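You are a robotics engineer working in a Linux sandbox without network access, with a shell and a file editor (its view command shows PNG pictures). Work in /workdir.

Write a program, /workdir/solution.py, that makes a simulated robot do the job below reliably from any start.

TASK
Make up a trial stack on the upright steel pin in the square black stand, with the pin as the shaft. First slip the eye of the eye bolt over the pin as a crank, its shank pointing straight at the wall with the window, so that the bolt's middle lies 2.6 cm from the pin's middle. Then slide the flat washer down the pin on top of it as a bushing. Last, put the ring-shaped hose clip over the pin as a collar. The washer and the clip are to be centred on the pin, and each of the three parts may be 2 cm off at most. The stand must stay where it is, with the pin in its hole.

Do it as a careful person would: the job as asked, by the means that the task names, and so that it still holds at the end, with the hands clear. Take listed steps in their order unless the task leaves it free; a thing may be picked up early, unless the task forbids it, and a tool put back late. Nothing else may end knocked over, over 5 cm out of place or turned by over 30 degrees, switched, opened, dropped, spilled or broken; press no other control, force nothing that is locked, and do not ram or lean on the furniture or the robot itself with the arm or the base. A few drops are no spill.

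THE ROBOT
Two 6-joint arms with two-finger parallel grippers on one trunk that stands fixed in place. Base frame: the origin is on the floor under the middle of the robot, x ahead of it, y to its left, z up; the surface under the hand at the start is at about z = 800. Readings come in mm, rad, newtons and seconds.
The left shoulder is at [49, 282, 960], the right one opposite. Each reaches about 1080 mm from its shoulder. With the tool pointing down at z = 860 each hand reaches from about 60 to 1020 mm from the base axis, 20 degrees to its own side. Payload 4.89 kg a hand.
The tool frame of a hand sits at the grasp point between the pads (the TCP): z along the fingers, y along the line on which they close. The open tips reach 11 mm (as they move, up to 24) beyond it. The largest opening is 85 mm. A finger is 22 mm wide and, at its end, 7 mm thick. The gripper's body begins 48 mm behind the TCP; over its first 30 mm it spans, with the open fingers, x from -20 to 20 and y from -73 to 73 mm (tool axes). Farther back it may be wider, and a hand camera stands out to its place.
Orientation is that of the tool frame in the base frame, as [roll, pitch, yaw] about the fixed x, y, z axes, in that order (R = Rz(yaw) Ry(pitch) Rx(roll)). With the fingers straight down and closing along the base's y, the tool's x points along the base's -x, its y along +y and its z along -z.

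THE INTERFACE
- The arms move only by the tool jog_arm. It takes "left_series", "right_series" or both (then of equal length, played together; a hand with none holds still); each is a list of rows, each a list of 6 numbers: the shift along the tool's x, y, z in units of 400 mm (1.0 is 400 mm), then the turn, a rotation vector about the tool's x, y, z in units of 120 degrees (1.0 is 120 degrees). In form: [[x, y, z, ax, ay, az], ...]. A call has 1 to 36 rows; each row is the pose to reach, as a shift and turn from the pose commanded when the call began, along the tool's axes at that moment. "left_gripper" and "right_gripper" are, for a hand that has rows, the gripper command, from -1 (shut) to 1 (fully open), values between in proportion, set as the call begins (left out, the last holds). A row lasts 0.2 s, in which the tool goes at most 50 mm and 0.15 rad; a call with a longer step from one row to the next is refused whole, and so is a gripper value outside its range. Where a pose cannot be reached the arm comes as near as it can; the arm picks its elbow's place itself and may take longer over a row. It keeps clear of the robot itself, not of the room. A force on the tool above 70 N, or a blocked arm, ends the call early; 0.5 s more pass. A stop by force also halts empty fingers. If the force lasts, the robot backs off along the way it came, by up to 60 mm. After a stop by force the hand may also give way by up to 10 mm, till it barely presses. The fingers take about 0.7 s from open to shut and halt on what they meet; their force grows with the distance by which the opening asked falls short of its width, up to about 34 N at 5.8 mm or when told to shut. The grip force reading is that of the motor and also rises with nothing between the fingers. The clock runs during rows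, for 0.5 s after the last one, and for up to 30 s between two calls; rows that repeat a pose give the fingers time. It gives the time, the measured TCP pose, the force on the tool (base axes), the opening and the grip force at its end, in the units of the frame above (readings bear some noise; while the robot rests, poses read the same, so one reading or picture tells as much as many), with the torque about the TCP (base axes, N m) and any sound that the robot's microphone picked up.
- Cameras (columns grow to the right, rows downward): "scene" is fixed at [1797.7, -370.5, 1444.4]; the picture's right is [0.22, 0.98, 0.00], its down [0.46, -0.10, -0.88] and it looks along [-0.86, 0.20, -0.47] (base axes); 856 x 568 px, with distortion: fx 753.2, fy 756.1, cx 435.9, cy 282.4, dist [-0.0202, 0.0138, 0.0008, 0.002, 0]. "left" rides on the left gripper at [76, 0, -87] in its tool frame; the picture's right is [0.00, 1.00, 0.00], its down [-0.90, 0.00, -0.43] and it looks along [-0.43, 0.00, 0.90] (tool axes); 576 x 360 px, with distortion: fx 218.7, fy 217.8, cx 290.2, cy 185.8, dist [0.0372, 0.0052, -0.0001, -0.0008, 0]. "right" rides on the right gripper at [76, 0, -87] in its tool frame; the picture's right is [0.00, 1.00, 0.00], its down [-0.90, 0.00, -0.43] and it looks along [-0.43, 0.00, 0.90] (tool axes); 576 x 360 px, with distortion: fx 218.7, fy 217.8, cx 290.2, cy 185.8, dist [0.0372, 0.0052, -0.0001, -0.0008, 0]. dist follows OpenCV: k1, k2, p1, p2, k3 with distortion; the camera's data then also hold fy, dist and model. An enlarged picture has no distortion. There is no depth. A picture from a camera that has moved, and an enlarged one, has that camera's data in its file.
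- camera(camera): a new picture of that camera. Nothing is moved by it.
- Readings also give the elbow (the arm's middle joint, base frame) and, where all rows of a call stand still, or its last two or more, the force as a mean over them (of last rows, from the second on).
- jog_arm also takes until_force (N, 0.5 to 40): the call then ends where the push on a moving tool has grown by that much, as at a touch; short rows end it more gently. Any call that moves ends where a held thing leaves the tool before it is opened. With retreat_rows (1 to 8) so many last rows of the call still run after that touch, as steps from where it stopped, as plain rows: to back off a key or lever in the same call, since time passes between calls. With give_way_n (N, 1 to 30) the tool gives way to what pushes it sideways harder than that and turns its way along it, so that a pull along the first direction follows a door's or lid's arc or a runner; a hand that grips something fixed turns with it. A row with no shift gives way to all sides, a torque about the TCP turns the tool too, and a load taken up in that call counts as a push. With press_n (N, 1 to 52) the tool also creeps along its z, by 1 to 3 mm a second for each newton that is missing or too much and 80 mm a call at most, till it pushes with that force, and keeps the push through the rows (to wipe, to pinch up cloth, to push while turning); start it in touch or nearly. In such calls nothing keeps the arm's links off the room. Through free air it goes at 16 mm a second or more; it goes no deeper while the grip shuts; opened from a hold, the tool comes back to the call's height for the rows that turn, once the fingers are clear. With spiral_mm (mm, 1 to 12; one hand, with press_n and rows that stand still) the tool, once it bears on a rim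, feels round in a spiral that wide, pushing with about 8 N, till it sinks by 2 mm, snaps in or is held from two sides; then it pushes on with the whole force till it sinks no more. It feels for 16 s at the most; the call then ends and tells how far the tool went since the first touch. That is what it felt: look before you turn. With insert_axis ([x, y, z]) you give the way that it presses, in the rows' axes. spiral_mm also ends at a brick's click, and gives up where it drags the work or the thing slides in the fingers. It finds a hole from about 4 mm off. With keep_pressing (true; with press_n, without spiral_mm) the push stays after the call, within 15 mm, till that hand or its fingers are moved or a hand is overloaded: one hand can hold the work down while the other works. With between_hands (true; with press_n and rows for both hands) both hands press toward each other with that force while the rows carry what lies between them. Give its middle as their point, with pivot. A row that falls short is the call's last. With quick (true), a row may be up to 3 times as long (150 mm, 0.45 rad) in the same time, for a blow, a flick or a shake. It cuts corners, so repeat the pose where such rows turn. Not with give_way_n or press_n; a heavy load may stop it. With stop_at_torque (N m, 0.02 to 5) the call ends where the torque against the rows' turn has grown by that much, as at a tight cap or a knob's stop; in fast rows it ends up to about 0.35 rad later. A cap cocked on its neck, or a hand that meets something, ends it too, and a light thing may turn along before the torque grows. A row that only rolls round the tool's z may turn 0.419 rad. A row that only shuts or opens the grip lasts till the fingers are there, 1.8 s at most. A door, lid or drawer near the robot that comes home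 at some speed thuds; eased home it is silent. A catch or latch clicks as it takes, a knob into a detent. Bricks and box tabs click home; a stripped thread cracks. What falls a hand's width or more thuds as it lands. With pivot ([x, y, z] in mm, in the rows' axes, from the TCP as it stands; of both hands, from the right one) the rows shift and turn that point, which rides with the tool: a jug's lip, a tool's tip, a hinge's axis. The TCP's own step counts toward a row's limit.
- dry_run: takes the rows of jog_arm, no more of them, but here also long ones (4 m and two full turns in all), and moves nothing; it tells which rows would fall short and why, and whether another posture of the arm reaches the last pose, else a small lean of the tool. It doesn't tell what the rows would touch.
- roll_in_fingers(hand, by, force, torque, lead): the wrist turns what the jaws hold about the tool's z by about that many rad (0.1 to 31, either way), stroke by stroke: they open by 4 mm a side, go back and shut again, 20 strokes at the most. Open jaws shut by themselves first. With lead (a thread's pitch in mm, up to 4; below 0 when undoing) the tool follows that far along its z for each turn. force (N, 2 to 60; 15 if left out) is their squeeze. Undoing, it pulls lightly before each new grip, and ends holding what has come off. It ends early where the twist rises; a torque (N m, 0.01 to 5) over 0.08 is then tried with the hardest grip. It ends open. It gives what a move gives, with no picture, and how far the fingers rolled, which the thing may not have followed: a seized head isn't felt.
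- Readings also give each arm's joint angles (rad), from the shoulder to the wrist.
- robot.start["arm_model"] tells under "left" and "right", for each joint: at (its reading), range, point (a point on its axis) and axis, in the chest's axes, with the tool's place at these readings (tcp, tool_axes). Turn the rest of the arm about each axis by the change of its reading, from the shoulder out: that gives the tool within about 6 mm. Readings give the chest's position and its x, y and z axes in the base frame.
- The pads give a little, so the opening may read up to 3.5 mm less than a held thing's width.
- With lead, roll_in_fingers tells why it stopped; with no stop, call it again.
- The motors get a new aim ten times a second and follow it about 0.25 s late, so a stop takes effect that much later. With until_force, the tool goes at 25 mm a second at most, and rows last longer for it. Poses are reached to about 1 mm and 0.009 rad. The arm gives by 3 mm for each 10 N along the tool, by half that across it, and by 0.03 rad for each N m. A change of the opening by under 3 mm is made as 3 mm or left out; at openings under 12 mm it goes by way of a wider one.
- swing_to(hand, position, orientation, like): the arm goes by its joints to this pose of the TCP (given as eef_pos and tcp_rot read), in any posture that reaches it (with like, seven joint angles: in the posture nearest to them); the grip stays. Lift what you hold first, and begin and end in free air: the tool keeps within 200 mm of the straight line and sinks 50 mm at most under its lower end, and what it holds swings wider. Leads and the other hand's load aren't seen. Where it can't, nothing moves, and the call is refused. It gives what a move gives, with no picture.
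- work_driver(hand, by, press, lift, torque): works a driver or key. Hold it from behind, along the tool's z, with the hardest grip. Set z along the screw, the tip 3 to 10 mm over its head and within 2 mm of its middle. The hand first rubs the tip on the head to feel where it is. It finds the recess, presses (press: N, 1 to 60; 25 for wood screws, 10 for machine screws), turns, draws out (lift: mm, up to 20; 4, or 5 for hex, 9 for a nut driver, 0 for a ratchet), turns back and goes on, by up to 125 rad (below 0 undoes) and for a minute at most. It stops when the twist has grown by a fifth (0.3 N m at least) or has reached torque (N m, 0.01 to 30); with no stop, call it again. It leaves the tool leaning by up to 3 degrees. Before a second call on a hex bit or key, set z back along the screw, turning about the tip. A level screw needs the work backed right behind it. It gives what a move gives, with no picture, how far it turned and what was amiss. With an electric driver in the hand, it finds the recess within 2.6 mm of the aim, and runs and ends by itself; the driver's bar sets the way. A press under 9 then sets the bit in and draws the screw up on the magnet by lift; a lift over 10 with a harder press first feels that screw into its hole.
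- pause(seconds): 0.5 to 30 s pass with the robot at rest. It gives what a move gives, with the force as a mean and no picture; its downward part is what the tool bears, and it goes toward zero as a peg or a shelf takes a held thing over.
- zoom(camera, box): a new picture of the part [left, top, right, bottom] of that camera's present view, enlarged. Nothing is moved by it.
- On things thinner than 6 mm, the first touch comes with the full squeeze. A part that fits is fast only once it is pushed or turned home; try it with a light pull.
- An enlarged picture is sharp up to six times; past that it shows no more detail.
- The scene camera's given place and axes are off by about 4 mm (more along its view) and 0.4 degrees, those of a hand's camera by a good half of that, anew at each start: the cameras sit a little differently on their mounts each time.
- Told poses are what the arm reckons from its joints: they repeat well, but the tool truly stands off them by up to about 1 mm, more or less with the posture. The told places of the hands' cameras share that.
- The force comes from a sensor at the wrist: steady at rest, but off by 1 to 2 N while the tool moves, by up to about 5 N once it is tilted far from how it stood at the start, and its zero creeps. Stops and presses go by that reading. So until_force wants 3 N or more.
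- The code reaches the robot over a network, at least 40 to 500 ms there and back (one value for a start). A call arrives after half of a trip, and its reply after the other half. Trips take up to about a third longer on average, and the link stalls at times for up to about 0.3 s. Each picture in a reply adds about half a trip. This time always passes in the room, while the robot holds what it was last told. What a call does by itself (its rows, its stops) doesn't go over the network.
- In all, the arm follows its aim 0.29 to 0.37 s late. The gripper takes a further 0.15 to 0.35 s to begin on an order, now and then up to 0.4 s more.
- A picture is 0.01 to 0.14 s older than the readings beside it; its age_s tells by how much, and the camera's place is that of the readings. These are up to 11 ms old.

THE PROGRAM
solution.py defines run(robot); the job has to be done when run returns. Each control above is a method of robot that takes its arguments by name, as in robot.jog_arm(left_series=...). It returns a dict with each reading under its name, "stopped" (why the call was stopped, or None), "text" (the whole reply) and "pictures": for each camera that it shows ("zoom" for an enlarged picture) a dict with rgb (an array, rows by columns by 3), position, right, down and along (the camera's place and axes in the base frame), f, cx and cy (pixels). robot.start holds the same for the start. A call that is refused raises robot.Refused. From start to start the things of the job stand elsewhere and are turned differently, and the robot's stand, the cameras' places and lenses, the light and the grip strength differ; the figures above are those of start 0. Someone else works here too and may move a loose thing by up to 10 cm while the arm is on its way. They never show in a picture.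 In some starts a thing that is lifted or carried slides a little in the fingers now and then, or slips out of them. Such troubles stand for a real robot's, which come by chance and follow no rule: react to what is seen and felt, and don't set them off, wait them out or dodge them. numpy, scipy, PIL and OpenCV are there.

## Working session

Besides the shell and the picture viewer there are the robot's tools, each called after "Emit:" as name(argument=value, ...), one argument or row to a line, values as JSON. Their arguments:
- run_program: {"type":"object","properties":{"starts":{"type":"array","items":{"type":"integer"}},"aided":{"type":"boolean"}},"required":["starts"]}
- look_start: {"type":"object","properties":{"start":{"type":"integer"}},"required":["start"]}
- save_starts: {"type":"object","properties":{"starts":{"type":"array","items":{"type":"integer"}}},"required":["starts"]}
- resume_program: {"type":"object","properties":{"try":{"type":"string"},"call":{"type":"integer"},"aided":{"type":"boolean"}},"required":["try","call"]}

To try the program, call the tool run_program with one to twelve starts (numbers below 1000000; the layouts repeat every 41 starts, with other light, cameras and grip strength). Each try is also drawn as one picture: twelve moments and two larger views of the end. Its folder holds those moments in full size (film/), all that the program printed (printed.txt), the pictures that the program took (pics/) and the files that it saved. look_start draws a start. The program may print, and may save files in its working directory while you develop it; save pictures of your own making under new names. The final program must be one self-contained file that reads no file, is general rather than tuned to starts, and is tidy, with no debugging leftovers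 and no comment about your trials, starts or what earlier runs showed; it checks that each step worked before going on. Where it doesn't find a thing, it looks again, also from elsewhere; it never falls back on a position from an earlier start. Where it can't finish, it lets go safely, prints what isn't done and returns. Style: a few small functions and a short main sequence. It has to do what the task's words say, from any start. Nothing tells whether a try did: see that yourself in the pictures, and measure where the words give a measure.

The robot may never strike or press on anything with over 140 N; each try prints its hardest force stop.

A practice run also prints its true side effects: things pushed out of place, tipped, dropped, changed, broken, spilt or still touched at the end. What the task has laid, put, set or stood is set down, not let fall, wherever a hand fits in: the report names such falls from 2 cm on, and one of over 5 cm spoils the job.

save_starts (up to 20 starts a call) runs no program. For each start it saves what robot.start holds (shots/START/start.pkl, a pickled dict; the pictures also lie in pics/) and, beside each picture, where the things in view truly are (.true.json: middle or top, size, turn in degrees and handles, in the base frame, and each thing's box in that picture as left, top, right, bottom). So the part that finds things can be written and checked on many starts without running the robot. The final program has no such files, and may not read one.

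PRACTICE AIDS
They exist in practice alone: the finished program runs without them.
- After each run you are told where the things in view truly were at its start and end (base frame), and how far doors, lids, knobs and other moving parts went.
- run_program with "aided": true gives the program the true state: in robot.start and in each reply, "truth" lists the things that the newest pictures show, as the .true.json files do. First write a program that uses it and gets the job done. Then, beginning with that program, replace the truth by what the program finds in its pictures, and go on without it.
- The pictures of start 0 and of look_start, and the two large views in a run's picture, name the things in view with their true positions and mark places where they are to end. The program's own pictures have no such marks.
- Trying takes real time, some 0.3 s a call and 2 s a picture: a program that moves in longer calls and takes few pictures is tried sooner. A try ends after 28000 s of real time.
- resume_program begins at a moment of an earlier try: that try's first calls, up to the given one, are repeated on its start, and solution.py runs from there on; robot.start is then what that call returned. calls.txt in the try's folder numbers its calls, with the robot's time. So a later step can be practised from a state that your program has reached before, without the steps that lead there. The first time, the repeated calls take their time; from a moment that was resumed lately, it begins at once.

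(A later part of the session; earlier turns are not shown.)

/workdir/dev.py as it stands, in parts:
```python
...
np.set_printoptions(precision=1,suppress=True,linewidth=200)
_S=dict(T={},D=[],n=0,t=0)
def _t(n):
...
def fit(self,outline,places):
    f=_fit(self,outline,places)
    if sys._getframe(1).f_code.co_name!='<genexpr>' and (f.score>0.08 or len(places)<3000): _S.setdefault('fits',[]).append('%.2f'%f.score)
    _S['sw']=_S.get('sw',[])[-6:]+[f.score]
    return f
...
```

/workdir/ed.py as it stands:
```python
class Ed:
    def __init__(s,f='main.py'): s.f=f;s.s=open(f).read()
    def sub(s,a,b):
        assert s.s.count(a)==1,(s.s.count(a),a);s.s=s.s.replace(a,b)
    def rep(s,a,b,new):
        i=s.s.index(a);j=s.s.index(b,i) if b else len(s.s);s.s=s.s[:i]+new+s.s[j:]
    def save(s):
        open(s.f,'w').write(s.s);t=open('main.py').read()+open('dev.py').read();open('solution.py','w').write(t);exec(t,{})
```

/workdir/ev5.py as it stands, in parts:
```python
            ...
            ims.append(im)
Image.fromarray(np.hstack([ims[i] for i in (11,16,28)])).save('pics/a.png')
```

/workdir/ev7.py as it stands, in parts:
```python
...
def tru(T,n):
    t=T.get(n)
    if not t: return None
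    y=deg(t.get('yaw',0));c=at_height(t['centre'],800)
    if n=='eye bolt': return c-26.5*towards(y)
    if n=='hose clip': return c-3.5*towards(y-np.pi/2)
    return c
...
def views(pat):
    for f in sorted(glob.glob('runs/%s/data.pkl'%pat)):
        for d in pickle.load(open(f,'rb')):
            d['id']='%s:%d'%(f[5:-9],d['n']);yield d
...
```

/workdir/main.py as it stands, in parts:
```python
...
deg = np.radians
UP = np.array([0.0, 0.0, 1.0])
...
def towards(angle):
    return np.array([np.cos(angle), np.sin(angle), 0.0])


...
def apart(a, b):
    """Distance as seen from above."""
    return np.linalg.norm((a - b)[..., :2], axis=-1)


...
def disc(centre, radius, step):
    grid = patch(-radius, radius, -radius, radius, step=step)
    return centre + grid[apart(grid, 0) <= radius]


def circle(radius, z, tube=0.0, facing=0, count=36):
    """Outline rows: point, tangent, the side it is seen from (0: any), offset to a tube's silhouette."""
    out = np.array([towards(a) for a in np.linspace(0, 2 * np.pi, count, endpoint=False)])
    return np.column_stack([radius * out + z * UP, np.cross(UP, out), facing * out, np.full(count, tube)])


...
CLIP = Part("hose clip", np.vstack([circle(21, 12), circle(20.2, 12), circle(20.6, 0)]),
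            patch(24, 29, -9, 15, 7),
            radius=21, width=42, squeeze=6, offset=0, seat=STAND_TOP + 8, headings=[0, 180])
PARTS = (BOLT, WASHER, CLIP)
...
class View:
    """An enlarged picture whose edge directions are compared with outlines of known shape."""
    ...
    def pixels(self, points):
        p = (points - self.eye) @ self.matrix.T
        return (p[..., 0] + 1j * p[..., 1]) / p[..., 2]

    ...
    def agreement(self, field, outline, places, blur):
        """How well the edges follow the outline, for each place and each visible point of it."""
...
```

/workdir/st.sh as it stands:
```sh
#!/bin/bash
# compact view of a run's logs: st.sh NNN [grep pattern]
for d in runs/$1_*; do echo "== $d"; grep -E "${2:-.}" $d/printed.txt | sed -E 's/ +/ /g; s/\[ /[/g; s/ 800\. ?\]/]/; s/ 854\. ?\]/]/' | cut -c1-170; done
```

Emit:
run_program(
  starts=[0,1,2,4,5,6,8,9],
  aided=true,
)

```text
start 0: the program ran to its end; ended at 434 s after 231 calls; force stops 0; side effects: none; picture: runs/012_start0/film.png
truly, at the start (base frame, mm): eye bolt middle [1055.0, -153.0, 804.0], turned -90.0 degrees; white bench top [945.0, -250.0, 800.0], turned -90.0 degrees; washer middle [702.0, -206.0, 801.0], turned 73.0 degrees; hose clip middle [1007.0, 34.0, 806.0], turned -89.0 degrees; dowel pin middle [863.0, -24.0, 829.0], turned -135.0 degrees
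truly, at the end (base frame, mm): eye bolt middle [857.0, -49.0, 822.0], turned -95.0 degrees; white bench top [945.0, -250.0, 800.0], turned -90.0 degrees; washer middle [860.0, -23.0, 827.0], turned 83.0 degrees; hose clip middle [865.0, -27.0, 829.0], turned 2.0 degrees
truly, parts that move: bench scale tare button slides from 0 (shut) to 2 (open) mm: -0 at the start, -0 to -0 on the way, -0 at the end
-24.8 818. ] w7.7 g34.0  T[862, -51, 822] y-90 t0
 58 is_seated True 0.47 0.50 0.47@18 T[862, -51, 822] y-90 t0
 69 find washer [ 702.1 -208.1  800. ] 0 0.40 0.38 0.18 T[702, -206, 801] y73 t0
 75 pick_up True right [ 703.2 -206.7  799.9] w24.0 g16.2 0.43 T[704, -207, 801] y73 t0
 80 aim True pin[864.  -24.9 854. ] focus[-0.4  1.1 24. ] w24.0 0.17 0.06 0.45@6 T[832, -63, 836] y88 t0
 84 thread True [863.5 -25.  825.7] w24.0 g16.2  T[863, -24, 827] y88 t0
 89 is_seated True 0.39 0.34 0.40@-18 T[863, -24, 827] y88 t0
 93 find hose clip [1010.    29.5  800. ] 173 0.32 T[1007, 34, 806] y-89 t0
103 slide_clear right[ 947.2 -150.1  799.3] w27.5 g0.4 0.42 T[919, -105, 806] y-168 t0
106 find hose clip [ 920.8 -117.6  800. ] 83 0.31 T[919, -105, 806] y-168 t0
114 slide_clear right[ 914.2 -179.7  799.3] w27.3 g0.2 0.52 T[896, -118, 806] y157 t0
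119 find hose clip [ 896.1 -122.2  800. ] 69 0.31 0.32 T[896, -118, 806] y157 t0
127 slide_clear right[ 853.3 -154.3  799.6] w27.3 g0.0 0.49 T[837, -170, 806] y163 t0
130 find hose clip [ 833.9 -182.6  800. ] 34 0.36 T[836, -170, 806] y163 t0
138 slide_clear right[ 833.7 -231.1  799.5] w26.8 g0.1 0.51 T[814, -184, 806] y135 t0
141 find hose clip [ 810.2 -196.   800. ] 29 0.32 T[814, -184, 806] y135 t0
149 slide_clear right[ 796.9 -272.4  799.5] w27.3 g0.0 0.53 T[775, -212, 806] y99 t0
154 find hose clip [ 769.6 -220.8  800. ] 355 0.28 0.35 T[775, -212, 806] y99 t0
162 slide_clear right[ 759.4 -295.3  799.5] w27.3 g0.0 0.49 T[733, -286, 806] y67 t0
165 find hose clip [ 726.3 -294.8  800. ] 346 0.28 T[732, -288, 806] y66 t0
173 slide_clear right[ 743.5 -320.3  799.5] w26.8 g0.0 0.53 T[717, -310, 806] y64 t0
176 find hose clip [ 711.1 -317.7  800. ] 345 0.27 T[716, -311, 806] y63 t0
184 slide_clear right[ 727.7 -344.1  799.4] w27.3 g0.1 0.47 T[702, -333, 806] y62 t0
187 find hose clip [ 698.6 -331.3  800. ] 335 0.22 T[701, -334, 806] y62 t0
195 calibrate left True [861.  -23.3 854. ] 0.46 0.59 0.32 T[701, -334, 806] y62 t0
204 slide_clear left[ 735.1 -234.5  799.5] w27.3 g0.2 0.48 T[707, -227, 806] y86 t0
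207 find hose clip [ 699.1 -231.5  800. ] 353 0.31 T[707, -227, 806] y87 t0
214 pick_up True right [ 701.7 -226.8  798.1] w42.0 g29.7 0.28 T[707, -227, 806] y87 t0
219 aim True pin[861.4 -23.1 854. ] focus[ 0.  0. 24.] w42.0 -0.03 -0.04 0.01@-12 T[832, -68, 842] y2 t5
223 thread True [861.7 -23.2 825.8] w42.0 g28.8  T[862, -28, 834] y2 t5
228 is_seated True 0.06 0.12 0.15@-6 T[865, -27, 829] y2 t15
The stack is made up.
cpu 22

start 1: the program ran to its end; ended at 284 s after 149 calls; force stops 0; side effects: none; picture: runs/012_start1/film.png
truly, at the start (base frame, mm): eye bolt middle [1009.0, -25.0, 804.0], turned -90.0 degrees; white bench top [845.0, -200.0, 800.0], turned -90.0 degrees; washer middle [583.0, -102.0, 801.0], turned 6.0 degrees; hose clip middle [851.0, 179.0, 806.0], turned -74.0 degrees; dowel pin middle [763.0, 26.0, 829.0], turned -135.0 degrees; pin stand middle [763.0, -11.0, 809.0], turned -135.0 degrees; usb stick middle [995.0, -305.0, 804.0], turned -87.0 degrees; usb stick middle [990.0, -200.0, 804.0], turned -94.0 degrees
truly, at the end (base frame, mm): eye bolt middle [764.0, 0.0, 822.0], turned -90.0 degrees; white bench top [845.0, -200.0, 800.0], turned -90.0 degrees; washer middle [763.0, 26.0, 827.0], turned 80.0 degrees; hose clip middle [762.0, 22.0, 829.0], turned 0.0 degrees
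 13 calibrate right True [762.6  27.  854. ] 0.43 0.57 0.53 
 30 find eye bolt [1011.     2.2  800. ] 271 0.39 0.35 0.35 T[1009, -25, 804] y-90 t0
 37 calibrate left True [763.   26.3 854. ] 0.41 0.59 0.50 T[1009, -25, 804] y-90 t0
 46 slide_clear left[853.9  53.7 800.6] w0.0 g32.2 0.32 T[865, 27, 804] y-69 t0
 49 find eye bolt [855.2  52.  800. ] 289 0.33 0.32 0.32 T[865, 27, 804] y-69 t0
 56 pick_up True left [855.   53.8 800. ] w7.7 g41.9 0.41 T[863, 27, 804] y-72 t0
 62 aim True pin[763.1  25.9 854. ] focus[27.4 -0.4 24. ] w7.7 0.26 0.19 0.34@-6 T[762, -51, 837] y-90 t0
 66 thread True [763.7  25.9 818. ] w7.7 g42.1  T[764, 0, 822] y-90 t0
 71 is_seated True 0.55 0.51 0.57@0 T[764, 0, 822] y-90 t0
 87 find washer [ 583.5 -103.   800. ] 0 0.12 0.54 0.27 T[583, -102, 801] y6 t0
 94 pick_up True left [ 582.9 -101.6  799.9] w23.7 g19.4 0.49 T[583, -101, 801] y5 t0
 99 aim True pin[763.3  25.9 854. ] focus[ 0.9 -0.1 24. ] w23.7 0.17 0.13 0.46@6 T[730, -12, 836] y81 t0
103 thread True [763.3  26.5 825.8] w23.7 g19.0  T[763, 26, 827] y80 t0
108 is_seated True 0.46 0.42 0.41@12 T[763, 26, 827] y80 t0
112 find hose clip [856.3 181.6 800. ] 197 0.41 T[851, 179, 806] y-74 t0
120 slide_clear left[847.  247.1 799.6] w27.2 g0.2 0.39 T[819, 202, 806] y-19 t0
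123 find hose clip [820.9 207.7 800. ] 252 0.34 T[819, 202, 806] y-19 t0
130 pick_up True left [821.2 208.  798.3] w41.9 g36.6 0.44 T[819, 202, 806] y-20 t0
136 aim True pin[763.5  26.7 854. ] focus[ 0.  -0.4 24. ] w41.9 0.02 0.01 0.13@-12 T[794, -19, 842] y0 t1
140 thread True [762.8  26.6 824.4] w41.9 g36.3  T[763, 20, 832] y0 t1
145 is_seated True 0.16 0.12 0.24@-18 T[762, 22, 829] y0 t13
The stack is made up.
cpu 18

start 2: the program ran to its end; ended at 258 s after 151 calls; force stops 0; side effects: none; picture: runs/012_start2/film.png
truly, at the start (base frame, mm): eye bolt middle [840.0, -173.0, 804.0], turned -90.0 degrees; white bench top [845.0, -200.0, 800.0], turned -90.0 degrees; washer middle [681.0, -116.0, 801.0], turned 69.0 degrees; hose clip middle [1003.0, 90.0, 806.0], turned -92.0 degrees; dowel pin middle [763.0, 26.0, 829.0], turned -135.0 degrees; pin stand middle [763.0, -11.0, 809.0], turned -135.0 degrees; usb stick middle [995.0, -305.0, 804.0], turned -87.0 degrees; bench scale tare button middle [989.0, -555.0, 819.0], slid to -0.0 (shut 0.0, open 2.0)
truly, at the end (base frame, mm): eye bolt middle [762.0, -1.0, 822.0], turned -90.0 degrees; white bench top [845.0, -200.0, 800.0], turned -90.0 degrees; washer middle [764.0, 25.0, 827.0], turned 74.0 degrees; hose clip middle [763.0, 21.0, 829.0], turned -3.0 degrees
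truly, parts that move: bench scale tare button slides from 0 (shut) to 2 (open) mm: -0 at the start, -0 to -0 on the way, -0 at the end; pendant reverse key slides from 0 (shut) to 2 (open) mm: -0 at the start, -0 to -0 on the way, -0 at the end; pendant power key slides from 0 (shut) to 2 (open) mm: -0 at the start, -0 to -0 on the way, -0 at the end; pendant stop key slides from 0 (shut) to 2 (open) mm: -0 at the start, -0 to -0 on the way, -0 at the end; pendant run key slides from 0 (shut) to 2 (open) mm: -0 at the start, -0 to -0 on the way, -0 at the end
 13 calibrate right True [765.   25.3 854. ] 0.19 0.52 0.55 
 19 find eye bolt [ 842.4 -146.1  800. ] 272 0.35 0.25 0.34 T[840, -173, 804] y-90 t0
 25 pick_up True right [ 841.7 -146.5  800.7] w7.6 g31.6 0.43 T[840, -173, 804] y-92 t0
 30 aim True pin[764.8  25.  854. ] focus[28.   1.9 33.3] w7.6 0.20 0.16 0.48@-18 T[764, -51, 835] y-90 t12
 34 thread True [764.8  25.3 820. ] w7.6 g32.2  T[762, 1, 830] y-90 t11
 39 is_seated True 0.51 0.49 0.47@-18 T[762, -1, 822] y-90 t0
 50 find washer [ 684.  -115.1  800. ] 0 0.13 0.10 0.54 T[681, -116, 801] y69 t0
 56 pick_up True right [ 682.5 -116.2  800.4] w23.6 g12.2 0.45 T[682, -116, 801] y71 t0
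 61 aim True pin[764.8  25.3 854. ] focus[ 0.4  1.1 24. ] w23.2 0.19 0.12 0.45@6 T[732, -13, 835] y74 t0
 65 thread True [765.4  25.4 826.8] w23.2 g11.7  T[764, 25, 827] y74 t0
 70 is_seated True 0.53 0.49 0.53@12 T[764, 25, 827] y74 t0
 81 find hose clip [1009.8   83.2  800. ] 164 0.40 0.41 T[1003, 90, 806] y-92 t0
 89 calibrate left True [763.2  26.1 854. ] 0.50 0.48 0.43 T[1003, 90, 806] y-92 t0
 98 slide_clear left[921.1  52.8 800.4] w27.2 g0.0 0.49 T[957, 102, 806] y-109 t0
103 find hose clip [962.4 101.8 800. ] 162 0.27 0.32 T[957, 102, 806] y-109 t0
111 slide_clear left[951.9 165.7 800.4] w27.2 g0.3 0.41 T[914, 154, 806] y-82 t0
114 find hose clip [918.9 156.2 800. ] 196 0.32 T[914, 154, 806] y-82 t0
122 slide_clear left[909.1 221.5 800.2] w27.2 g0.0 0.47 T[881, 179, 806] y-23 t0
125 find hose clip [883.  185.2 800. ] 251 0.32 T[881, 179, 806] y-23 t0
132 pick_up True left [883.9 185.6 799.1] w42.0 g18.7 0.45 T[881, 179, 806] y-24 t0
138 aim True pin[763.5  26.3 854. ] focus[-0.6  0.9 24. ] w42.0 -0.00 0.02 0.13@0 T[797, -18, 841] y-1 t0
142 thread True [763.9  26.2 825. ] w42.0 g17.6  T[763, 19, 832] y-4 t1
147 is_seated True 0.31 0.30 0.42@0 T[763, 21, 829] y-3 t12
The stack is made up.
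cpu 12

start 4: the program ran to its end; ended at 367 s after 215 calls; force stops 0; side effects: none; picture: runs/012_start4/film.png
truly, at the start (base frame, mm): eye bolt middle [852.0, -202.0, 804.0], turned -90.0 degrees; white bench top [895.0, -200.0, 800.0], turned -90.0 degrees; washer middle [688.0, -79.0, 801.0], turned -172.0 degrees; hose clip middle [1026.0, 35.0, 806.0], turned -152.0 degrees; dowel pin middle [813.0, 26.0, 829.0], turned -135.0 degrees; pin stand middle [813.0, -11.0, 809.0], turned -135.0 degrees
truly, at the end (base frame, mm): eye bolt middle [813.0, -1.0, 822.0], turned -90.0 degrees; white bench top [895.0, -200.0, 800.0], turned -90.0 degrees; washer middle [814.0, 26.0, 827.0], turned -171.0 degrees; hose clip middle [658.0, -146.0, 806.0], turned 93.0 degrees
truly, parts that move: bench scale tare button slides from 0 (shut) to 2 (open) mm: -0 at the start, -0 to -0 on the way, -0 at the end
85.7 -80.  800. ] 0 0.46 0.33 T[688, -79, 801] y-172 t0
 50 pick_up True right [686.9 -79.1 799.4] w23.5 g8.8 0.46 T[687, -79, 801] y-171 t0
 55 aim True pin[811.9  26.7 854. ] focus[ 0.2 -1.  24. ] w23.5 0.16 0.05 0.43@0 T[780, -12, 835] y-171 t0
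 59 thread True [812.3  26.3 825.3] w23.5 g9.1  T[814, 26, 827] y-171 t0
 64 is_seated True 0.40 0.32 0.43@0 T[814, 26, 827] y-171 t0
 78 find hose clip [1024.1   22.9  800. ] 99 0.20 0.32 T[1026, 35, 806] y-152 t0
 88 slide_clear right[ 918.6 -159.6  799.2] w0.0 g24.2 0.38 T[929, -148, 806] y-169 t0
 91 find hose clip [ 925.9 -160.7  800. ] 101 0.34 T[928, -149, 806] y-169 t0
 99 slide_clear right[ 890.1 -185.1  799. ] w27.3 g0.0 0.48 T[871, -189, 806] y-166 t0
102 find hose clip [ 868.1 -202.   800. ] 103 0.38 T[870, -190, 806] y-166 t0
110 slide_clear right[ 831.9 -227.3  799. ] w27.5 g0.4 0.49 T[812, -231, 806] y-168 t0
113 find hose clip [ 807. -243.  800.] 100 0.35 T[812, -231, 806] y-168 t0
121 slide_clear right[ 772.8 -269.1  799.1] w27.3 g0.8 0.46 T[753, -272, 806] y-170 t0
124 find hose clip [ 748.7 -284.3  800. ] 75 0.33 T[752, -273, 806] y-171 t0
127 pick_up False right [ 749.  -284.3  828.5] w72.4 g0.0 0.36 T[752, -273, 806] y-171 t0
130 find hose clip [ 748.5 -284.5  800. ] 29 0.41 T[752, -273, 806] y-171 t0
138 slide_clear right[ 750.1 -337.8  799.1] w27.5 g0.8 0.49 T[734, -281, 806] y159 t0
141 find hose clip [ 727.2 -293.2  800. ] 28 0.31 T[734, -281, 806] y159 t0
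149 slide_clear right[ 703.3 -374.2  799.2] w27.5 g1.1 0.51 T[706, -295, 806] y128 t0
154 find hose clip [ 698.3 -304.8  800. ] 23 0.28 0.41 T[706, -295, 806] y128 t0
162 slide_clear right[ 712.5 -331.9  799.2] w27.3 g0.0 0.48 T[675, -319, 806] y107 t0
165 find hose clip [ 665.7 -328.3  800. ] 17 0.36 T[675, -319, 806] y106 t0
173 slide_clear right[ 679.1 -355.5  799.2] w27.3 g0.3 0.46 T[656, -353, 806] y91 t0
176 find hose clip [ 645.8 -361.2  800. ] 350 0.33 T[656, -353, 806] y90 t0
184 slide_clear right[ 663.2 -348.9  799.3] w27.3 g0.2 0.50 T[639, -351, 806] y78 t0
187 find hose clip [ 628.7 -357.9  800. ] 355 0.32 T[638, -351, 806] y77 t0
195 calibrate left True [812.   25.2 854. ] 0.47 0.53 0.42 T[638, -351, 806] y77 t0
204 slide_clear left[ 688.7 -151.2  799.6] w27.3 g0.0 0.20 T[659, -147, 806] y93 t0
207 find hose clip [ 649.7 -152.4  800. ] 1 0.21 T[658, -146, 806] y93 t0
211 pick_up False left [ 649.8 -152.9  828. ] w72.4 g0.0 0.11 T[658, -146, 806] y93 t0
Not done: hose clip (the hose clip could not be put on the pin).
cpu 14

start 5: the program ran to its end; ended at 282 s after 160 calls; force stops 0; side effects: none; picture: runs/012_start5/film.png
truly, at the start (base frame, mm): eye bolt middle [1037.0, -82.0, 804.0], turned -90.0 degrees; white bench top [895.0, -200.0, 800.0], turned -90.0 degrees; washer middle [640.0, -52.0, 801.0], turned -51.0 degrees; hose clip middle [981.0, 46.0, 806.0], turned -55.0 degrees; dowel pin middle [813.0, 26.0, 829.0], turned -135.0 degrees
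truly, at the end (base frame, mm): eye bolt middle [813.0, 0.0, 822.0], turned -90.0 degrees; white bench top [895.0, -200.0, 800.0], turned -90.0 degrees; washer middle [813.0, 26.0, 827.0], turned -110.0 degrees; hose clip middle [813.0, 23.0, 829.0], turned 0.0 degrees
truly, parts that move: bench scale tare button slides from 0 (shut) to 2 (open) mm: -0 at the start, -0 to -0 on the way, -0 at the end
 13 calibrate right True [813.9  25.  854. ] 0.29 0.56 0.59 
 28 find eye bolt [1039.2  -58.8  800. ] 272 0.32 0.29 0.30 T[1037, -82, 804] y-90 t0
 37 slide_clear right[ 881.7 -125.1  800.2] w0.0 g20.2 0.29 T[885, -150, 804] y-88 t0
 40 find eye bolt [ 882.7 -124.2  800. ] 273 0.10 0.33 0.43 T[884, -150, 804] y-88 t0
 46 pick_up True right [ 884.7 -123.1  800.1] w7.6 g30.1 0.40 T[884, -150, 804] y-91 t0
 51 aim True pin[813.6  25.1 854. ] focus[28.1  0.9 24. ] w7.6 0.21 0.18 0.33@-6 T[814, -52, 838] y-90 t1
 55 thread True [814.2  25.  817.9] w7.6 g30.1  T[813, 0, 822] y-90 t1
 60 is_seated True 0.52 0.49 0.52@-18 T[813, 0, 822] y-90 t0
 73 find washer [640.1 -52.4 800. ] 0 0.12 0.78 0.41 T[640, -52, 801] y-51 t0
 79 pick_up True right [640.5 -52.9 799.7] w23.6 g14.3 0.49 T[640, -52, 801] y-50 t0
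 84 aim True pin[813.6  25.5 854. ] focus[ 0.6  0.8 24. ] w23.6 0.11 0.10 0.43@0 T[782, -13, 835] y-110 t0
 88 thread True [814.2  25.7 825.5] w23.6 g14.1  T[813, 26, 827] y-110 t0
 93 is_seated True 0.42 0.39 0.39@12 T[813, 26, 827] y-110 t0
 97 find hose clip [987.3  46.8 800. ] 219 0.28 T[981, 46, 806] y-55 t0
104 calibrate left True [813.1  25.2 854. ] 0.27 0.54 0.45 T[981, 46, 806] y-55 t0
113 slide_clear left[936.5  96.2 799.6] w27.2 g0.5 0.51 T[917, 102, 806] y-25 t0
116 find hose clip [918.3 106.7 800. ] 248 0.35 T[916, 103, 806] y-25 t0
123 pick_up True left [918.2 107.9 798.4] w41.9 g23.4 0.39 T[916, 103, 806] y-24 t0
   !STOP 125 stopped in row 4 (left hand): the held thing left the tool; the commanded pose is now the 
130 is_seated False -0.04 -0.04 -0.06@6 T[909, 115, 806] y-6 t0
134 find hose clip [909.7 119.  800. ] 266 0.37 T[909, 115, 806] y-6 t0
141 pick_up True left [910.2 120.6 798.3] w41.9 g23.1 0.42 T[910, 115, 806] y-6 t0
147 aim True pin[812.9  25.1 854. ] focus[-2.9  0.6 24. ] w41.9 0.02 -0.01 0.17@-6 T[847, -18, 842] y0 t0
151 thread True [813.   24.9 824.3] w41.9 g22.9  T[813, 22, 832] y0 t0
156 is_seated True 0.34 0.27 0.40@6 T[813, 23, 829] y0 t12
The stack is made up.
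cpu 18

start 6: the program ran to its end; ended at 206 s after 127 calls; force stops 0; side effects: none; picture: runs/012_start6/film.png
truly, at the start (base frame, mm): eye bolt middle [917.0, -201.0, 804.0], turned -90.0 degrees; white bench top [945.0, -200.0, 800.0], turned -90.0 degrees; washer middle [954.0, -250.0, 801.0], turned -50.0 degrees; hose clip middle [993.0, 166.0, 806.0], turned -19.0 degrees; dowel pin middle [863.0, 26.0, 829.0], turned -135.0 degrees
truly, at the end (base frame, mm): eye bolt middle [862.0, -1.0, 822.0], turned -90.0 degrees; white bench top [945.0, -200.0, 800.0], turned -90.0 degrees; washer middle [864.0, 25.0, 827.0], turned -35.0 degrees; hose clip middle [863.0, 23.0, 829.0], turned 2.0 degrees
 13 calibrate right True [862.   26.5 854. ] 0.42 0.56 0.42 
 21 find eye bolt [ 915.9 -173.1  800. ] 273 0.33 0.29 0.41 T[917, -201, 804] y-90 t0
 27 pick_up True right [ 916.4 -172.5  800. ] w7.7 g39.1 0.32 T[915, -201, 804] y-92 t0
 32 aim True pin[862.   26.4 854. ] focus[29.3 -0.9 24. ] w7.7 0.28 0.19 0.42@-6 T[862, -51, 839] y-90 t0
 36 thread True [861.7  26.4 818.3] w7.7 g39.2  T[863, -1, 822] y-90 t0
 41 is_seated True 0.49 0.50 0.50@6 T[862, -1, 822] y-90 t0
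 50 find washer [ 952.4 -250.6  800. ] 0 0.13 0.17 0.18 T[954, -250, 801] y-50 t0
 56 pick_up True right [ 953.1 -249.9  799.8] w24.0 g18.4 0.42 T[953, -250, 801] y-50 t0
 61 aim True pin[862.4  26.7 854. ] focus[ 1.3 -1.1 24. ] w24.0 0.10 0.10 0.39@6 T[894, -12, 836] y-35 t5
 65 thread True [862.5  26.6 826. ] w24.0 g18.5  T[863, 25, 828] y-35 t2
 70 is_seated True 0.44 0.38 0.37@12 T[864, 25, 827] y-35 t0
 82 find hose clip [995.6 172.3 800. ] 253 0.32 0.36 T[993, 166, 806] y-19 t0
 89 calibrate left True [862.4  25.3 854. ] 0.38 0.55 0.37 T[993, 166, 806] y-19 t0
 98 slide_clear left[959.7 157.9 799.7] w27.2 g0.0 0.46 T[940, 165, 806] y-12 t0
101 find hose clip [939.7 170.5 800. ] 259 0.37 T[939, 165, 806] y-12 t0
108 pick_up True left [940.  170.6 798.8] w41.9 g29.7 0.41 T[939, 165, 806] y-11 t0
114 aim True pin[862.4  25.6 854. ] focus[-2.5 -0.8 24.1] w41.9 -0.02 -0.02 0.16@-6 T[894, -19, 843] y2 t7
118 thread True [862.1  25.9 824.5] w41.9 g29.4  T[863, 22, 832] y2 t0
123 is_seated True 0.32 0.31 0.40@0 T[863, 23, 829] y2 t12
The stack is made up.
cpu 11

start 8: the program ran to its end; ended at 384 s after 227 calls; force stops 0; side effects: none; picture: runs/012_start8/film.png
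truly, at the start (base frame, mm): eye bolt middle [956.0, -91.0, 804.0], turned -90.0 degrees; white bench top [895.0, -250.0, 800.0], turned -90.0 degrees; washer middle [690.0, -136.0, 801.0], turned 91.0 degrees; hose clip middle [1011.0, 53.0, 806.0], turned -166.0 degrees; pin stand middle [813.0, -61.0, 809.0], turned -135.0 degrees
truly, at the end (base frame, mm): eye bolt middle [813.0, -51.0, 822.0], turned -90.0 degrees; white bench top [895.0, -250.0, 800.0], turned -90.0 degrees; washer middle [813.0, -24.0, 827.0], turned -2.0 degrees; hose clip middle [814.0, -29.0, 829.0], turned 0.0 degrees
truly, parts that move: bench scale tare button slides from 0 (shut) to 2 (open) mm: -0 at the start, -0 to -0 on the way, -0 at the end
 0.45 0.12 0.30 T[690, -136, 801] y91 t0
 64 pick_up False right [ 690.4 -136.6  829. ] w54.2 g0.1 -0.01 T[712, -90, 801] y74 t0
 69 find washer [720.2 -75.7 800. ] 0 0.65 0.29 T[721, -72, 801] y74 t0
 75 pick_up True right [721.9 -73.3 799.6] w24.1 g8.2 0.55 T[721, -73, 801] y73 t0
 80 aim True pin[813.9 -25.  854. ] focus[-0.2  1.4 24. ] w24.1 0.24 0.07 0.51@6 T[781, -63, 836] y-2 t0
 84 thread True [814.  -25.4 825.6] w24.1 g8.9  T[813, -24, 827] y-2 t0
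 89 is_seated True 0.44 0.39 0.42@-18 T[813, -24, 827] y-2 t0
 93 find hose clip [1015.3   41.   800. ] 86 0.48 T[1011, 53, 806] y-166 t0
103 slide_clear right[ 910.3 -128.8  799.6] w0.0 g17.0 0.53 T[920, -118, 806] y-169 t0
106 find hose clip [ 919.7 -131.7  800. ] 81 0.36 T[920, -118, 806] y-170 t0
109 pick_up False right [ 919.6 -131.4  827.4] w72.4 g0.0 0.35 T[920, -118, 806] y-170 t0
112 find hose clip [ 919.6 -131.8  800. ] 101 0.39 T[920, -118, 806] y-170 t0
120 slide_clear right[ 896.5 -169.5  799.4] w27.3 g0.1 0.52 T[865, -151, 806] y142 t0
123 find hose clip [ 860.4 -164.7  800. ] 39 0.39 T[865, -152, 806] y142 t0
131 slide_clear right[ 848.6 -253.1  799.2] w27.3 g0.0 0.59 T[834, -172, 806] y109 t0
136 find hose clip [ 827.8 -183.   800. ] 19 0.28 0.39 T[834, -172, 806] y109 t0
144 slide_clear right[ 815.1 -257.4  799.4] w27.3 g0.1 0.56 T[789, -253, 806] y79 t0
147 find hose clip [ 782.  -261.1  800. ] 355 0.36 T[789, -253, 806] y79 t0
155 slide_clear right[ 773.3 -338.8  799.5] w27.3 g0.1 0.56 T[747, -329, 806] y63 t0
158 find hose clip [ 742.5 -327.7  800. ] 334 0.39 T[747, -330, 806] y61 t0
166 calibrate left True [814.  -25.2 854. ] 0.31 0.57 0.37 T[747, -330, 806] y61 t0
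175 slide_clear left[ 728.1 -243.6  800.6] w27.6 g0.5 0.48 T[718, -231, 806] y31 t0
178 find hose clip [ 713.9 -231.6  800. ] 315 0.23 T[718, -230, 806] y31 t0
187 slide_clear right[ 706.9 -228.8  799.3] w27.3 g0.3 0.53 T[692, -242, 806] y39 t0
190 find hose clip [ 688.6 -239.   800. ] 311 0.35 T[692, -242, 806] y39 t0
200 slide_clear left[ 713.3 -183.   800.8] w27.3 g0.1 0.49 T[693, -171, 806] y52 t0
203 find hose clip [ 688.3 -172.   800. ] 325 0.30 T[693, -169, 806] y53 t0
210 pick_up True right [ 689.1 -165.5  797.9] w42.0 g13.0 0.27 T[693, -169, 806] y53 t0
215 aim True pin[813.7 -25.1 854. ] focus[ 0.  0. 24.] w42.0 0.01 -0.01 0.11@0 T[782, -68, 842] y-1 t1
219 thread True [813.9 -25.5 823.8] w42.0 g12.5  T[814, -30, 832] y-1 t0
224 is_seated True 0.33 0.27 0.38@6 T[814, -29, 829] y0 t12
The stack is made up.
cpu 18

start 9: the program ran to its end; ended at 344 s after 162 calls; force stops 0; side effects: none; picture: runs/012_start9/film.png
truly, at the start (base frame, mm): eye bolt middle [1036.0, -83.0, 804.0], turned -90.0 degrees; white bench top [895.0, -250.0, 800.0], turned -90.0 degrees; washer middle [783.0, -227.0, 801.0], turned 43.0 degrees; hose clip middle [1023.0, 93.0, 806.0], turned -80.0 degrees; dowel pin middle [813.0, -24.0, 829.0], turned -135.0 degrees; pin stand middle [813.0, -61.0, 809.0], turned -135.0 degrees
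truly, at the end (base frame, mm): eye bolt middle [814.0, -51.0, 822.0], turned -90.0 degrees; white bench top [895.0, -250.0, 800.0], turned -90.0 degrees; washer middle [813.0, -24.0, 827.0], turned 46.0 degrees; hose clip middle [812.0, -28.0, 829.0], turned -1.0 degrees
 13 calibrate right True [814.1 -25.  854. ] 0.32 0.60 0.56 
 30 find eye bolt [1034.9  -58.3  800. ] 272 0.23 0.32 0.38 T[1036, -83, 804] y-90 t0
 39 slide_clear right[ 890.9 -149.3  800.9] w0.0 g23.5 0.41 T[919, -152, 804] y-9 t0
 42 find eye bolt [ 893.8 -147.8  800. ] 351 0.31 0.41 T[919, -152, 804] y-9 t0
 48 pick_up True right [ 892.5 -147.6  800.6] w7.5 g33.6 0.49 T[919, -152, 804] y-9 t0
 53 aim True pin[813.8 -25.  854. ] focus[29.   0.6 24. ] w7.5 0.29 0.23 0.40@-6 T[814, -102, 837] y-90 t1
 57 thread True [814.4 -24.5 819.5] w7.5 g33.8  T[814, -50, 824] y-90 t3
 62 is_seated True 0.54 0.50 0.54@6 T[814, -51, 822] y-90 t0
 69 find washer [ 784.1 -229.4  800. ] 0 0.32 0.27 T[783, -227, 801] y43 t0
 75 pick_up True right [ 784.4 -227.8  800.2] w24.0 g18.3 0.56 T[784, -228, 801] y43 t0
 80 aim True pin[814. -25. 854.] focus[-0.6  1.  24. ] w23.2 0.22 0.17 0.46@6 T[782, -64, 836] y46 t0
 84 thread True [814.4 -24.9 826.3] w23.2 g17.9  T[813, -24, 827] y46 t0
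 89 is_seated True 0.40 0.34 0.40@-12 T[813, -24, 827] y46 t0
 93 find hose clip [1027.1   86.8  800. ] 184 0.35 T[1023, 93, 806] y-80 t0
100 calibrate left True [813.1 -23.8 854. ] 0.37 0.55 0.40 T[1023, 93, 806] y-80 t0
109 slide_clear left[897.2  42.5 798.4] w27.2 g0.1 0.37 T[975, 103, 806] y-100 t0
114 find hose clip [979.1 103.2 800. ] 172 0.27 0.44 T[975, 103, 806] y-100 t0
122 slide_clear left[956.3 192.8 798.2] w27.2 g0.1 0.39 T[926, 151, 806] y-53 t0
125 find hose clip [928.9 155.6 800. ] 221 0.32 T[926, 151, 806] y-53 t0
133 slide_clear left[919.8 221.7 798.4] w27.2 g0.1 0.39 T[895, 169, 806] y-10 t0
136 find hose clip [895.7 175.1 800. ] 263 0.42 T[895, 169, 806] y-10 t0
143 pick_up True left [896.5 175.8 797.1] w42.0 g32.4 0.32 T[896, 169, 806] y-10 t1
149 aim True pin[813. -24. 854.] focus[ 0.  0. 24.] w42.0 -0.03 -0.01 0.06@-6 T[847, -67, 844] y-1 t4
153 thread True [812.5 -24.2 824. ] w42.0 g32.9  T[813, -31, 833] y-1 t1
158 is_seated True 0.12 0.13 0.17@-18 T[812, -28, 829] y-1 t13
The stack is made up.
cpu 18
```

```bash
cd /workdir && python3 - <<'E'
from ed import Ed
e=Ed('dev.py')
e.sub("_S=dict(","_print=print\ndef print(*a):\n    _print(*a,file=open('log.txt','a'))\n    if str(a[0]).startswith(('The st','Not d','>>')): _print(*a)\n_S=dict(")
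e.sub("!='<genexpr>'","!='fit_swivelled'")
e.save()
E
sed -i 's/printed.txt/log.txt/' st.sh
cat > ev10.py <<'E'
from ev7 import *
from PIL import Image
ims=[]
want={'012_start0':(106,130,141,187,210,219,228),'012_start4':(124,127,207,211),'012_start9':(149,158),'012_start8':(215,224)}
for r,ns in want.items():
  for d in views(r):
    if d['n'] in ns:
        v=View(d['pic'],d['P'],d['shift']);t=tru(d['T'],'hose clip') if d['P'][2]<810 else d['P']
        f=v.fit(CLIP.ring,disc(t,14,1));c=v.pixels(f.place+6*UP);s=300/(76*v.scale)
        M=np.array([[s,0,150-s*c.real],[0,s,150-s*c.imag]]);im=cv2.warpAffine(d['pic']['rgb'],M,(300,300),flags=cv2.INTER_CUBIC)
        for q in (v.pixels(f.place+CLIP.ring[::2,:3])-c)*s+150+150j: cv2.circle(im,(int(round(q.real)),int(round(q.imag))),0,(255,0,0),-1)
        cv2.putText(im,'%s %.2f'%(d['id'][9:],f.score),(2,12),0,.4,(255,0,0));ims.append(im)
Image.fromarray(np.vstack([np.hstack(ims[i:i+5]) for i in (0,5,10)])).save('pics/a.png')
E
python3 ev10.py
```

```text
Traceback (most recent call last):
  File "/workdir/ev10.py", line 13, in <module>
    Image.fromarray(np.vstack([np.hstack(ims[i:i+5]) for i in (0,5,10)])).save('pics/a.png')
                    ~~~~~~~~~^^^^^^^^^^^^^^^^^^^^^^^^^^^^^^^^^^^^^^^^^^^
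ValueError: all the input array dimensions except for the concatenation axis must match exactly, but along dimension 1, the array at index 0 has size 1500 and the array at index 2 has size 1200
```

View /workdir/pics/a.png

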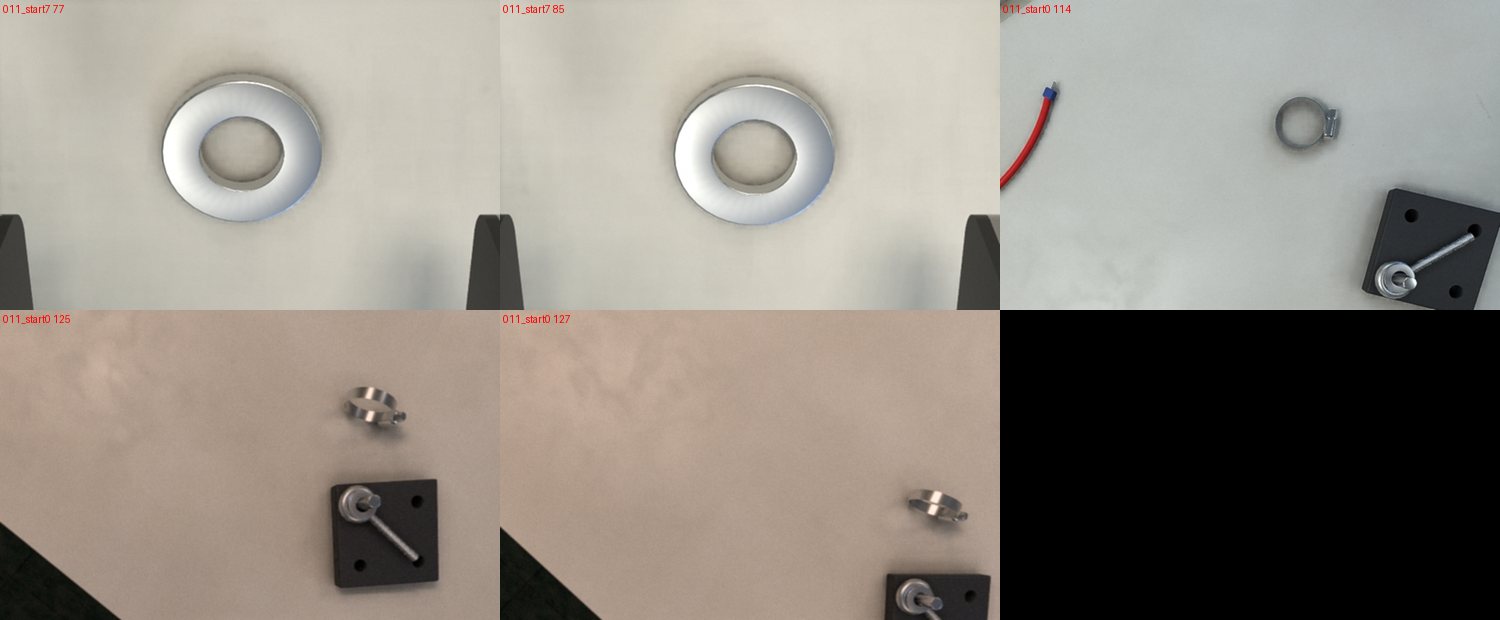

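```bash
cd /workdir && sed -i 's/^Image.fromarray/ims+=[ims[0]*0]*(15-len(ims));Image.fromarray/; s/187,210/187,211/' ev10.py && python3 ev10.py
```

```text
(no output)
```

View /workdir/pics/a.png

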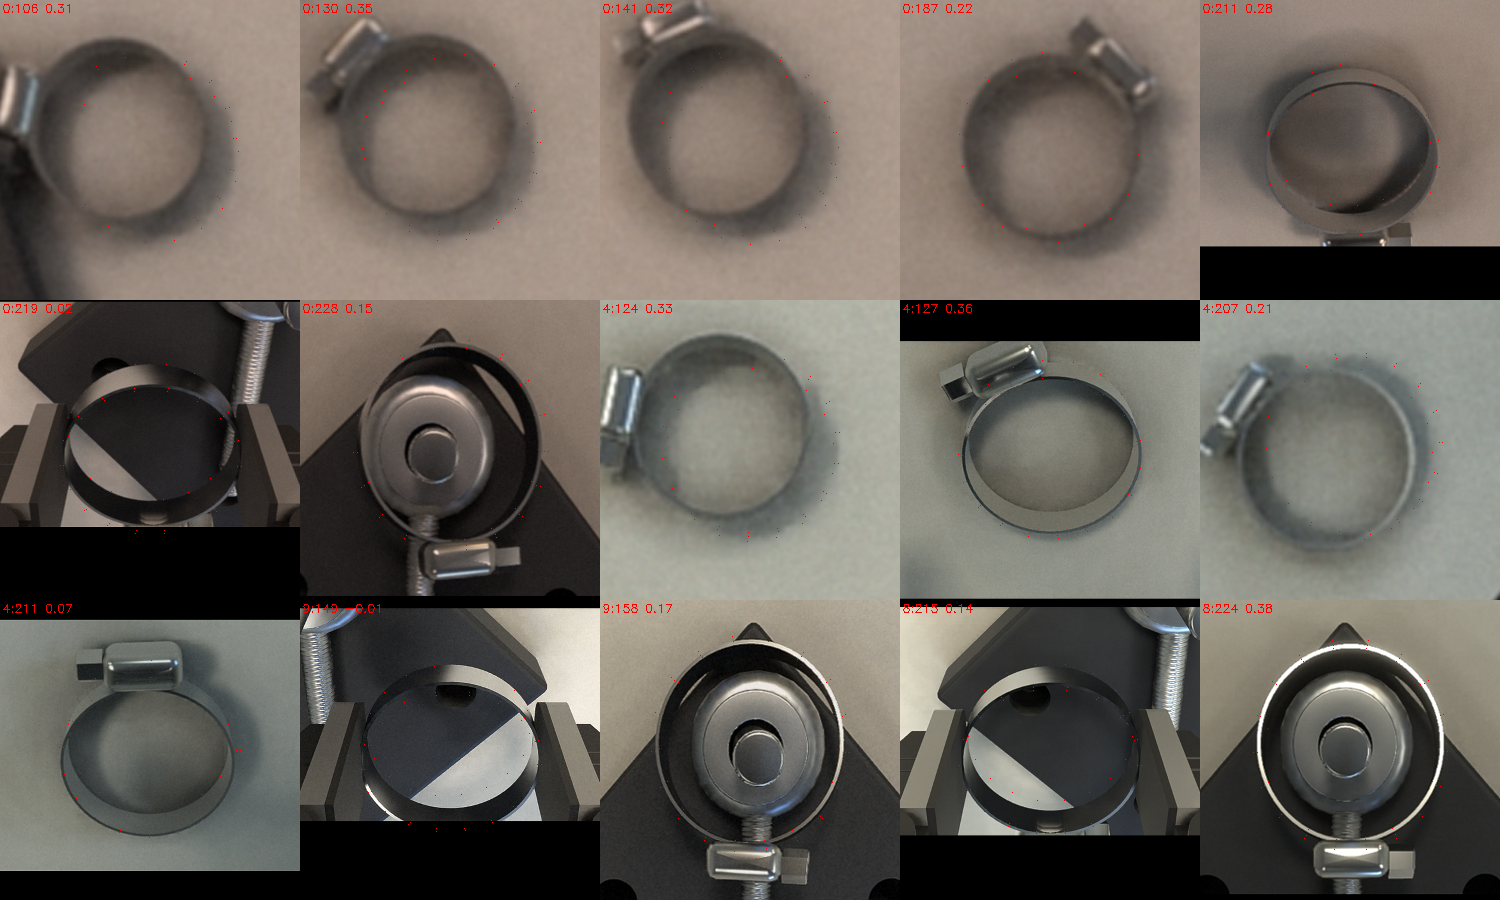

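```bash
cd /workdir && cat > ev11.py <<'E'
from ev7 import *
def fields(v):
    g=v.grey;sc=v.scale
    D=lambda a:(cv2.Scharr(a,-1,1,0)+1j*cv2.Scharr(a,-1,0,1))*sc/32
    F={'edges':v.edges,'sharp':v.sharp}
    s=D(g);F['lin']=s**2/(abs(s)**2+1)**.5
    for sig in (0.6,1.2):
        s=D(g-cv2.GaussianBlur(g,(0,0),sig*sc));p=abs(s)**2
        F['hp%.1f lin'%sig]=s**2/(p+1)**.5
        F['hp%.1f .72'%sig]=s**2/(p+1)**.72
        F['hp%.1f sat'%sig]=s**2/(p+36+4*np.median(p))
    return F
R={}
for pat in ('009_start[37]','011*','012*'):
  for d in views(pat):
    if d['who'] not in('look_down_on','pick_up','slide_clear') or d['n']<14: continue
    v=None
    for part in PARTS:
        T=d['T'].get(part.name)
        if not T or T['centre'][2]>808 or T['tilt'] not in (0,1,180): continue
        t=tru(d['T'],part.name)
        if part is CLIP: t=t-1.5*towards(deg(T['yaw']-90))
        if apart(t,d['P'])>(65 if d['who']=='look_down_on' else 12): continue
        v=v or View(d['pic'],d['P'],d['shift']);pl=disc(t,10,0.4)
        for k,f in fields(v).items():
            c=pl[np.argmax(v.agreement(f,part.ring,pl,0.35).mean(1))]
            R.setdefault((part.name,d['who']=='look_down_on',k),[]).append(apart(c,t))
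for k in sorted(R):
    e=np.array(R[k]);print(k,len(e),'med %.1f'%np.median(e),'>4:',(e>4).sum(),np.sort(e)[-3:])
E
python3 ev11.py
```

```text
('eye bolt', False, 'edges') 20 med 1.8 >4: 0 [2.43 2.68 2.83]
('eye bolt', False, 'hp0.6 .72') 20 med 1.6 >4: 0 [2.26 2.56 2.88]
('eye bolt', False, 'hp0.6 lin') 20 med 1.7 >4: 0 [2.56 2.56 3.12]
('eye bolt', False, 'hp0.6 sat') 20 med 1.6 >4: 0 [2.15 2.33 2.56]
('eye bolt', False, 'hp1.2 .72') 20 med 1.7 >4: 0 [2.26 2.56 3.22]
('eye bolt', False, 'hp1.2 lin') 20 med 1.7 >4: 0 [2.33 2.56 3.22]
('eye bolt', False, 'hp1.2 sat') 20 med 1.7 >4: 0 [2.04 2.15 2.33]
('eye bolt', False, 'lin') 20 med 1.6 >4: 0 [2.26 2.68 3.22]
('eye bolt', False, 'sharp') 20 med 1.7 >4: 0 [2.15 2.68 3.22]
('eye bolt', True, 'edges') 21 med 1.4 >4: 0 [2.53 2.88 3.77]
('eye bolt', True, 'hp0.6 .72') 21 med 2.2 >4: 1 [3.42 3.62 5.12]
('eye bolt', True, 'hp0.6 lin') 21 med 2.3 >4: 2 [3.69 4.08 5.12]
('eye bolt', True, 'hp0.6 sat') 21 med 2.2 >4: 1 [3.42 3.69 5.12]
('eye bolt', True, 'hp1.2 .72') 21 med 2.3 >4: 1 [3.42 3.42 5.12]
('eye bolt', True, 'hp1.2 lin') 21 med 2.6 >4: 4 [4.02 4.08 5.12]
('eye bolt', True, 'hp1.2 sat') 21 med 2.2 >4: 1 [3.22 3.3  4.88]
('eye bolt', True, 'lin') 21 med 2.3 >4: 1 [3.79 3.79 5.44]
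('eye bolt', True, 'sharp') 21 med 1.8 >4: 1 [2.53 2.88 5.44]
('hose clip', False, 'edges') 50 med 1.6 >4: 0 [2.68 3.05 3.58]
('hose clip', False, 'hp0.6 .72') 50 med 1.6 >4: 0 [2.68 2.91 3.58]
('hose clip', False, 'hp0.6 lin') 50 med 1.6 >4: 0 [2.88 2.91 3.58]
('hose clip', False, 'hp0.6 sat') 50 med 1.5 >4: 0 [2.33 2.68 3.42]
('hose clip', False, 'hp1.2 .72') 50 med 1.6 >4: 0 [3.05 3.3  3.58]
('hose clip', False, 'hp1.2 lin') 50 med 1.6 >4: 0 [2.91 3.05 3.58]
('hose clip', False, 'hp1.2 sat') 50 med 1.6 >4: 0 [2.68 3.05 3.42]
('hose clip', False, 'lin') 50 med 1.6 >4: 0 [2.56 2.88 3.58]
('hose clip', False, 'sharp') 50 med 1.6 >4: 0 [2.68 2.88 3.58]
('hose clip', True, 'edges') 62 med 2.2 >4: 25 [9.28 9.33 9.67]
('hose clip', True, 'hp0.6 .72') 62 med 1.4 >4: 2 [3.58 4.08 4.18]
('hose clip', True, 'hp0.6 lin') 62 med 1.6 >4: 3 [4.02 4.12 4.18]
('hose clip', True, 'hp0.6 sat') 62 med 1.6 >4: 3 [4.02 4.12 4.18]
('hose clip', True, 'hp1.2 .72') 62 med 1.4 >4: 3 [4.12 4.18 4.56]
('hose clip', True, 'hp1.2 lin') 62 med 1.6 >4: 4 [4.18 4.56 4.56]
('hose clip', True, 'hp1.2 sat') 62 med 1.4 >4: 2 [3.58 4.18 4.47]
('hose clip', True, 'lin') 62 med 1.6 >4: 11 [8.01 9.13 9.23]
('hose clip', True, 'sharp') 62 med 1.9 >4: 15 [9.13 9.34 9.54]
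('washer', False, 'edges') 25 med 1.2 >4: 0 [1.65 1.79 1.79]
('washer', False, 'hp0.6 .72') 25 med 0.9 >4: 0 [1.44 1.65 2.04]
('washer', False, 'hp0.6 lin') 25 med 0.9 >4: 0 [1.44 1.65 2.15]
('washer', False, 'hp0.6 sat') 25 med 0.9 >4: 0 [1.44 1.44 2.04]
('washer', False, 'hp1.2 .72') 25 med 0.9 >4: 0 [1.65 1.7  2.04]
('washer', False, 'hp1.2 lin') 25 med 0.9 >4: 0 [1.65 1.7  2.15]
('washer', False, 'hp1.2 sat') 25 med 0.9 >4: 0 [1.79 1.79 2.04]
('washer', False, 'lin') 25 med 0.9 >4: 0 [1.7  1.79 2.15]
('washer', False, 'sharp') 25 med 0.9 >4: 0 [1.44 1.65 1.79]
('washer', True, 'edges') 28 med 2.0 >4: 0 [2.91 3.39 3.69]
('washer', True, 'hp0.6 .72') 28 med 1.2 >4: 0 [2.56 2.91 3.05]
('washer', True, 'hp0.6 lin') 28 med 1.2 >4: 0 [2.56 2.91 3.05]
('washer', True, 'hp0.6 sat') 28 med 1.2 >4: 0 [2.56 2.91 3.05]
('washer', True, 'hp1.2 .72') 28 med 1.2 >4: 0 [2.56 2.91 3.05]
('washer', True, 'hp1.2 lin') 28 med 1.2 >4: 0 [2.56 2.91 3.05]
('washer', True, 'hp1.2 sat') 28 med 1.2 >4: 0 [2.56 2.91 3.05]
('washer', True, 'lin') 28 med 1.9 >4: 0 [2.91 3.39 3.69]
('washer', True, 'sharp') 28 med 2.0 >4: 0 [2.91 3.39 3.69]
```

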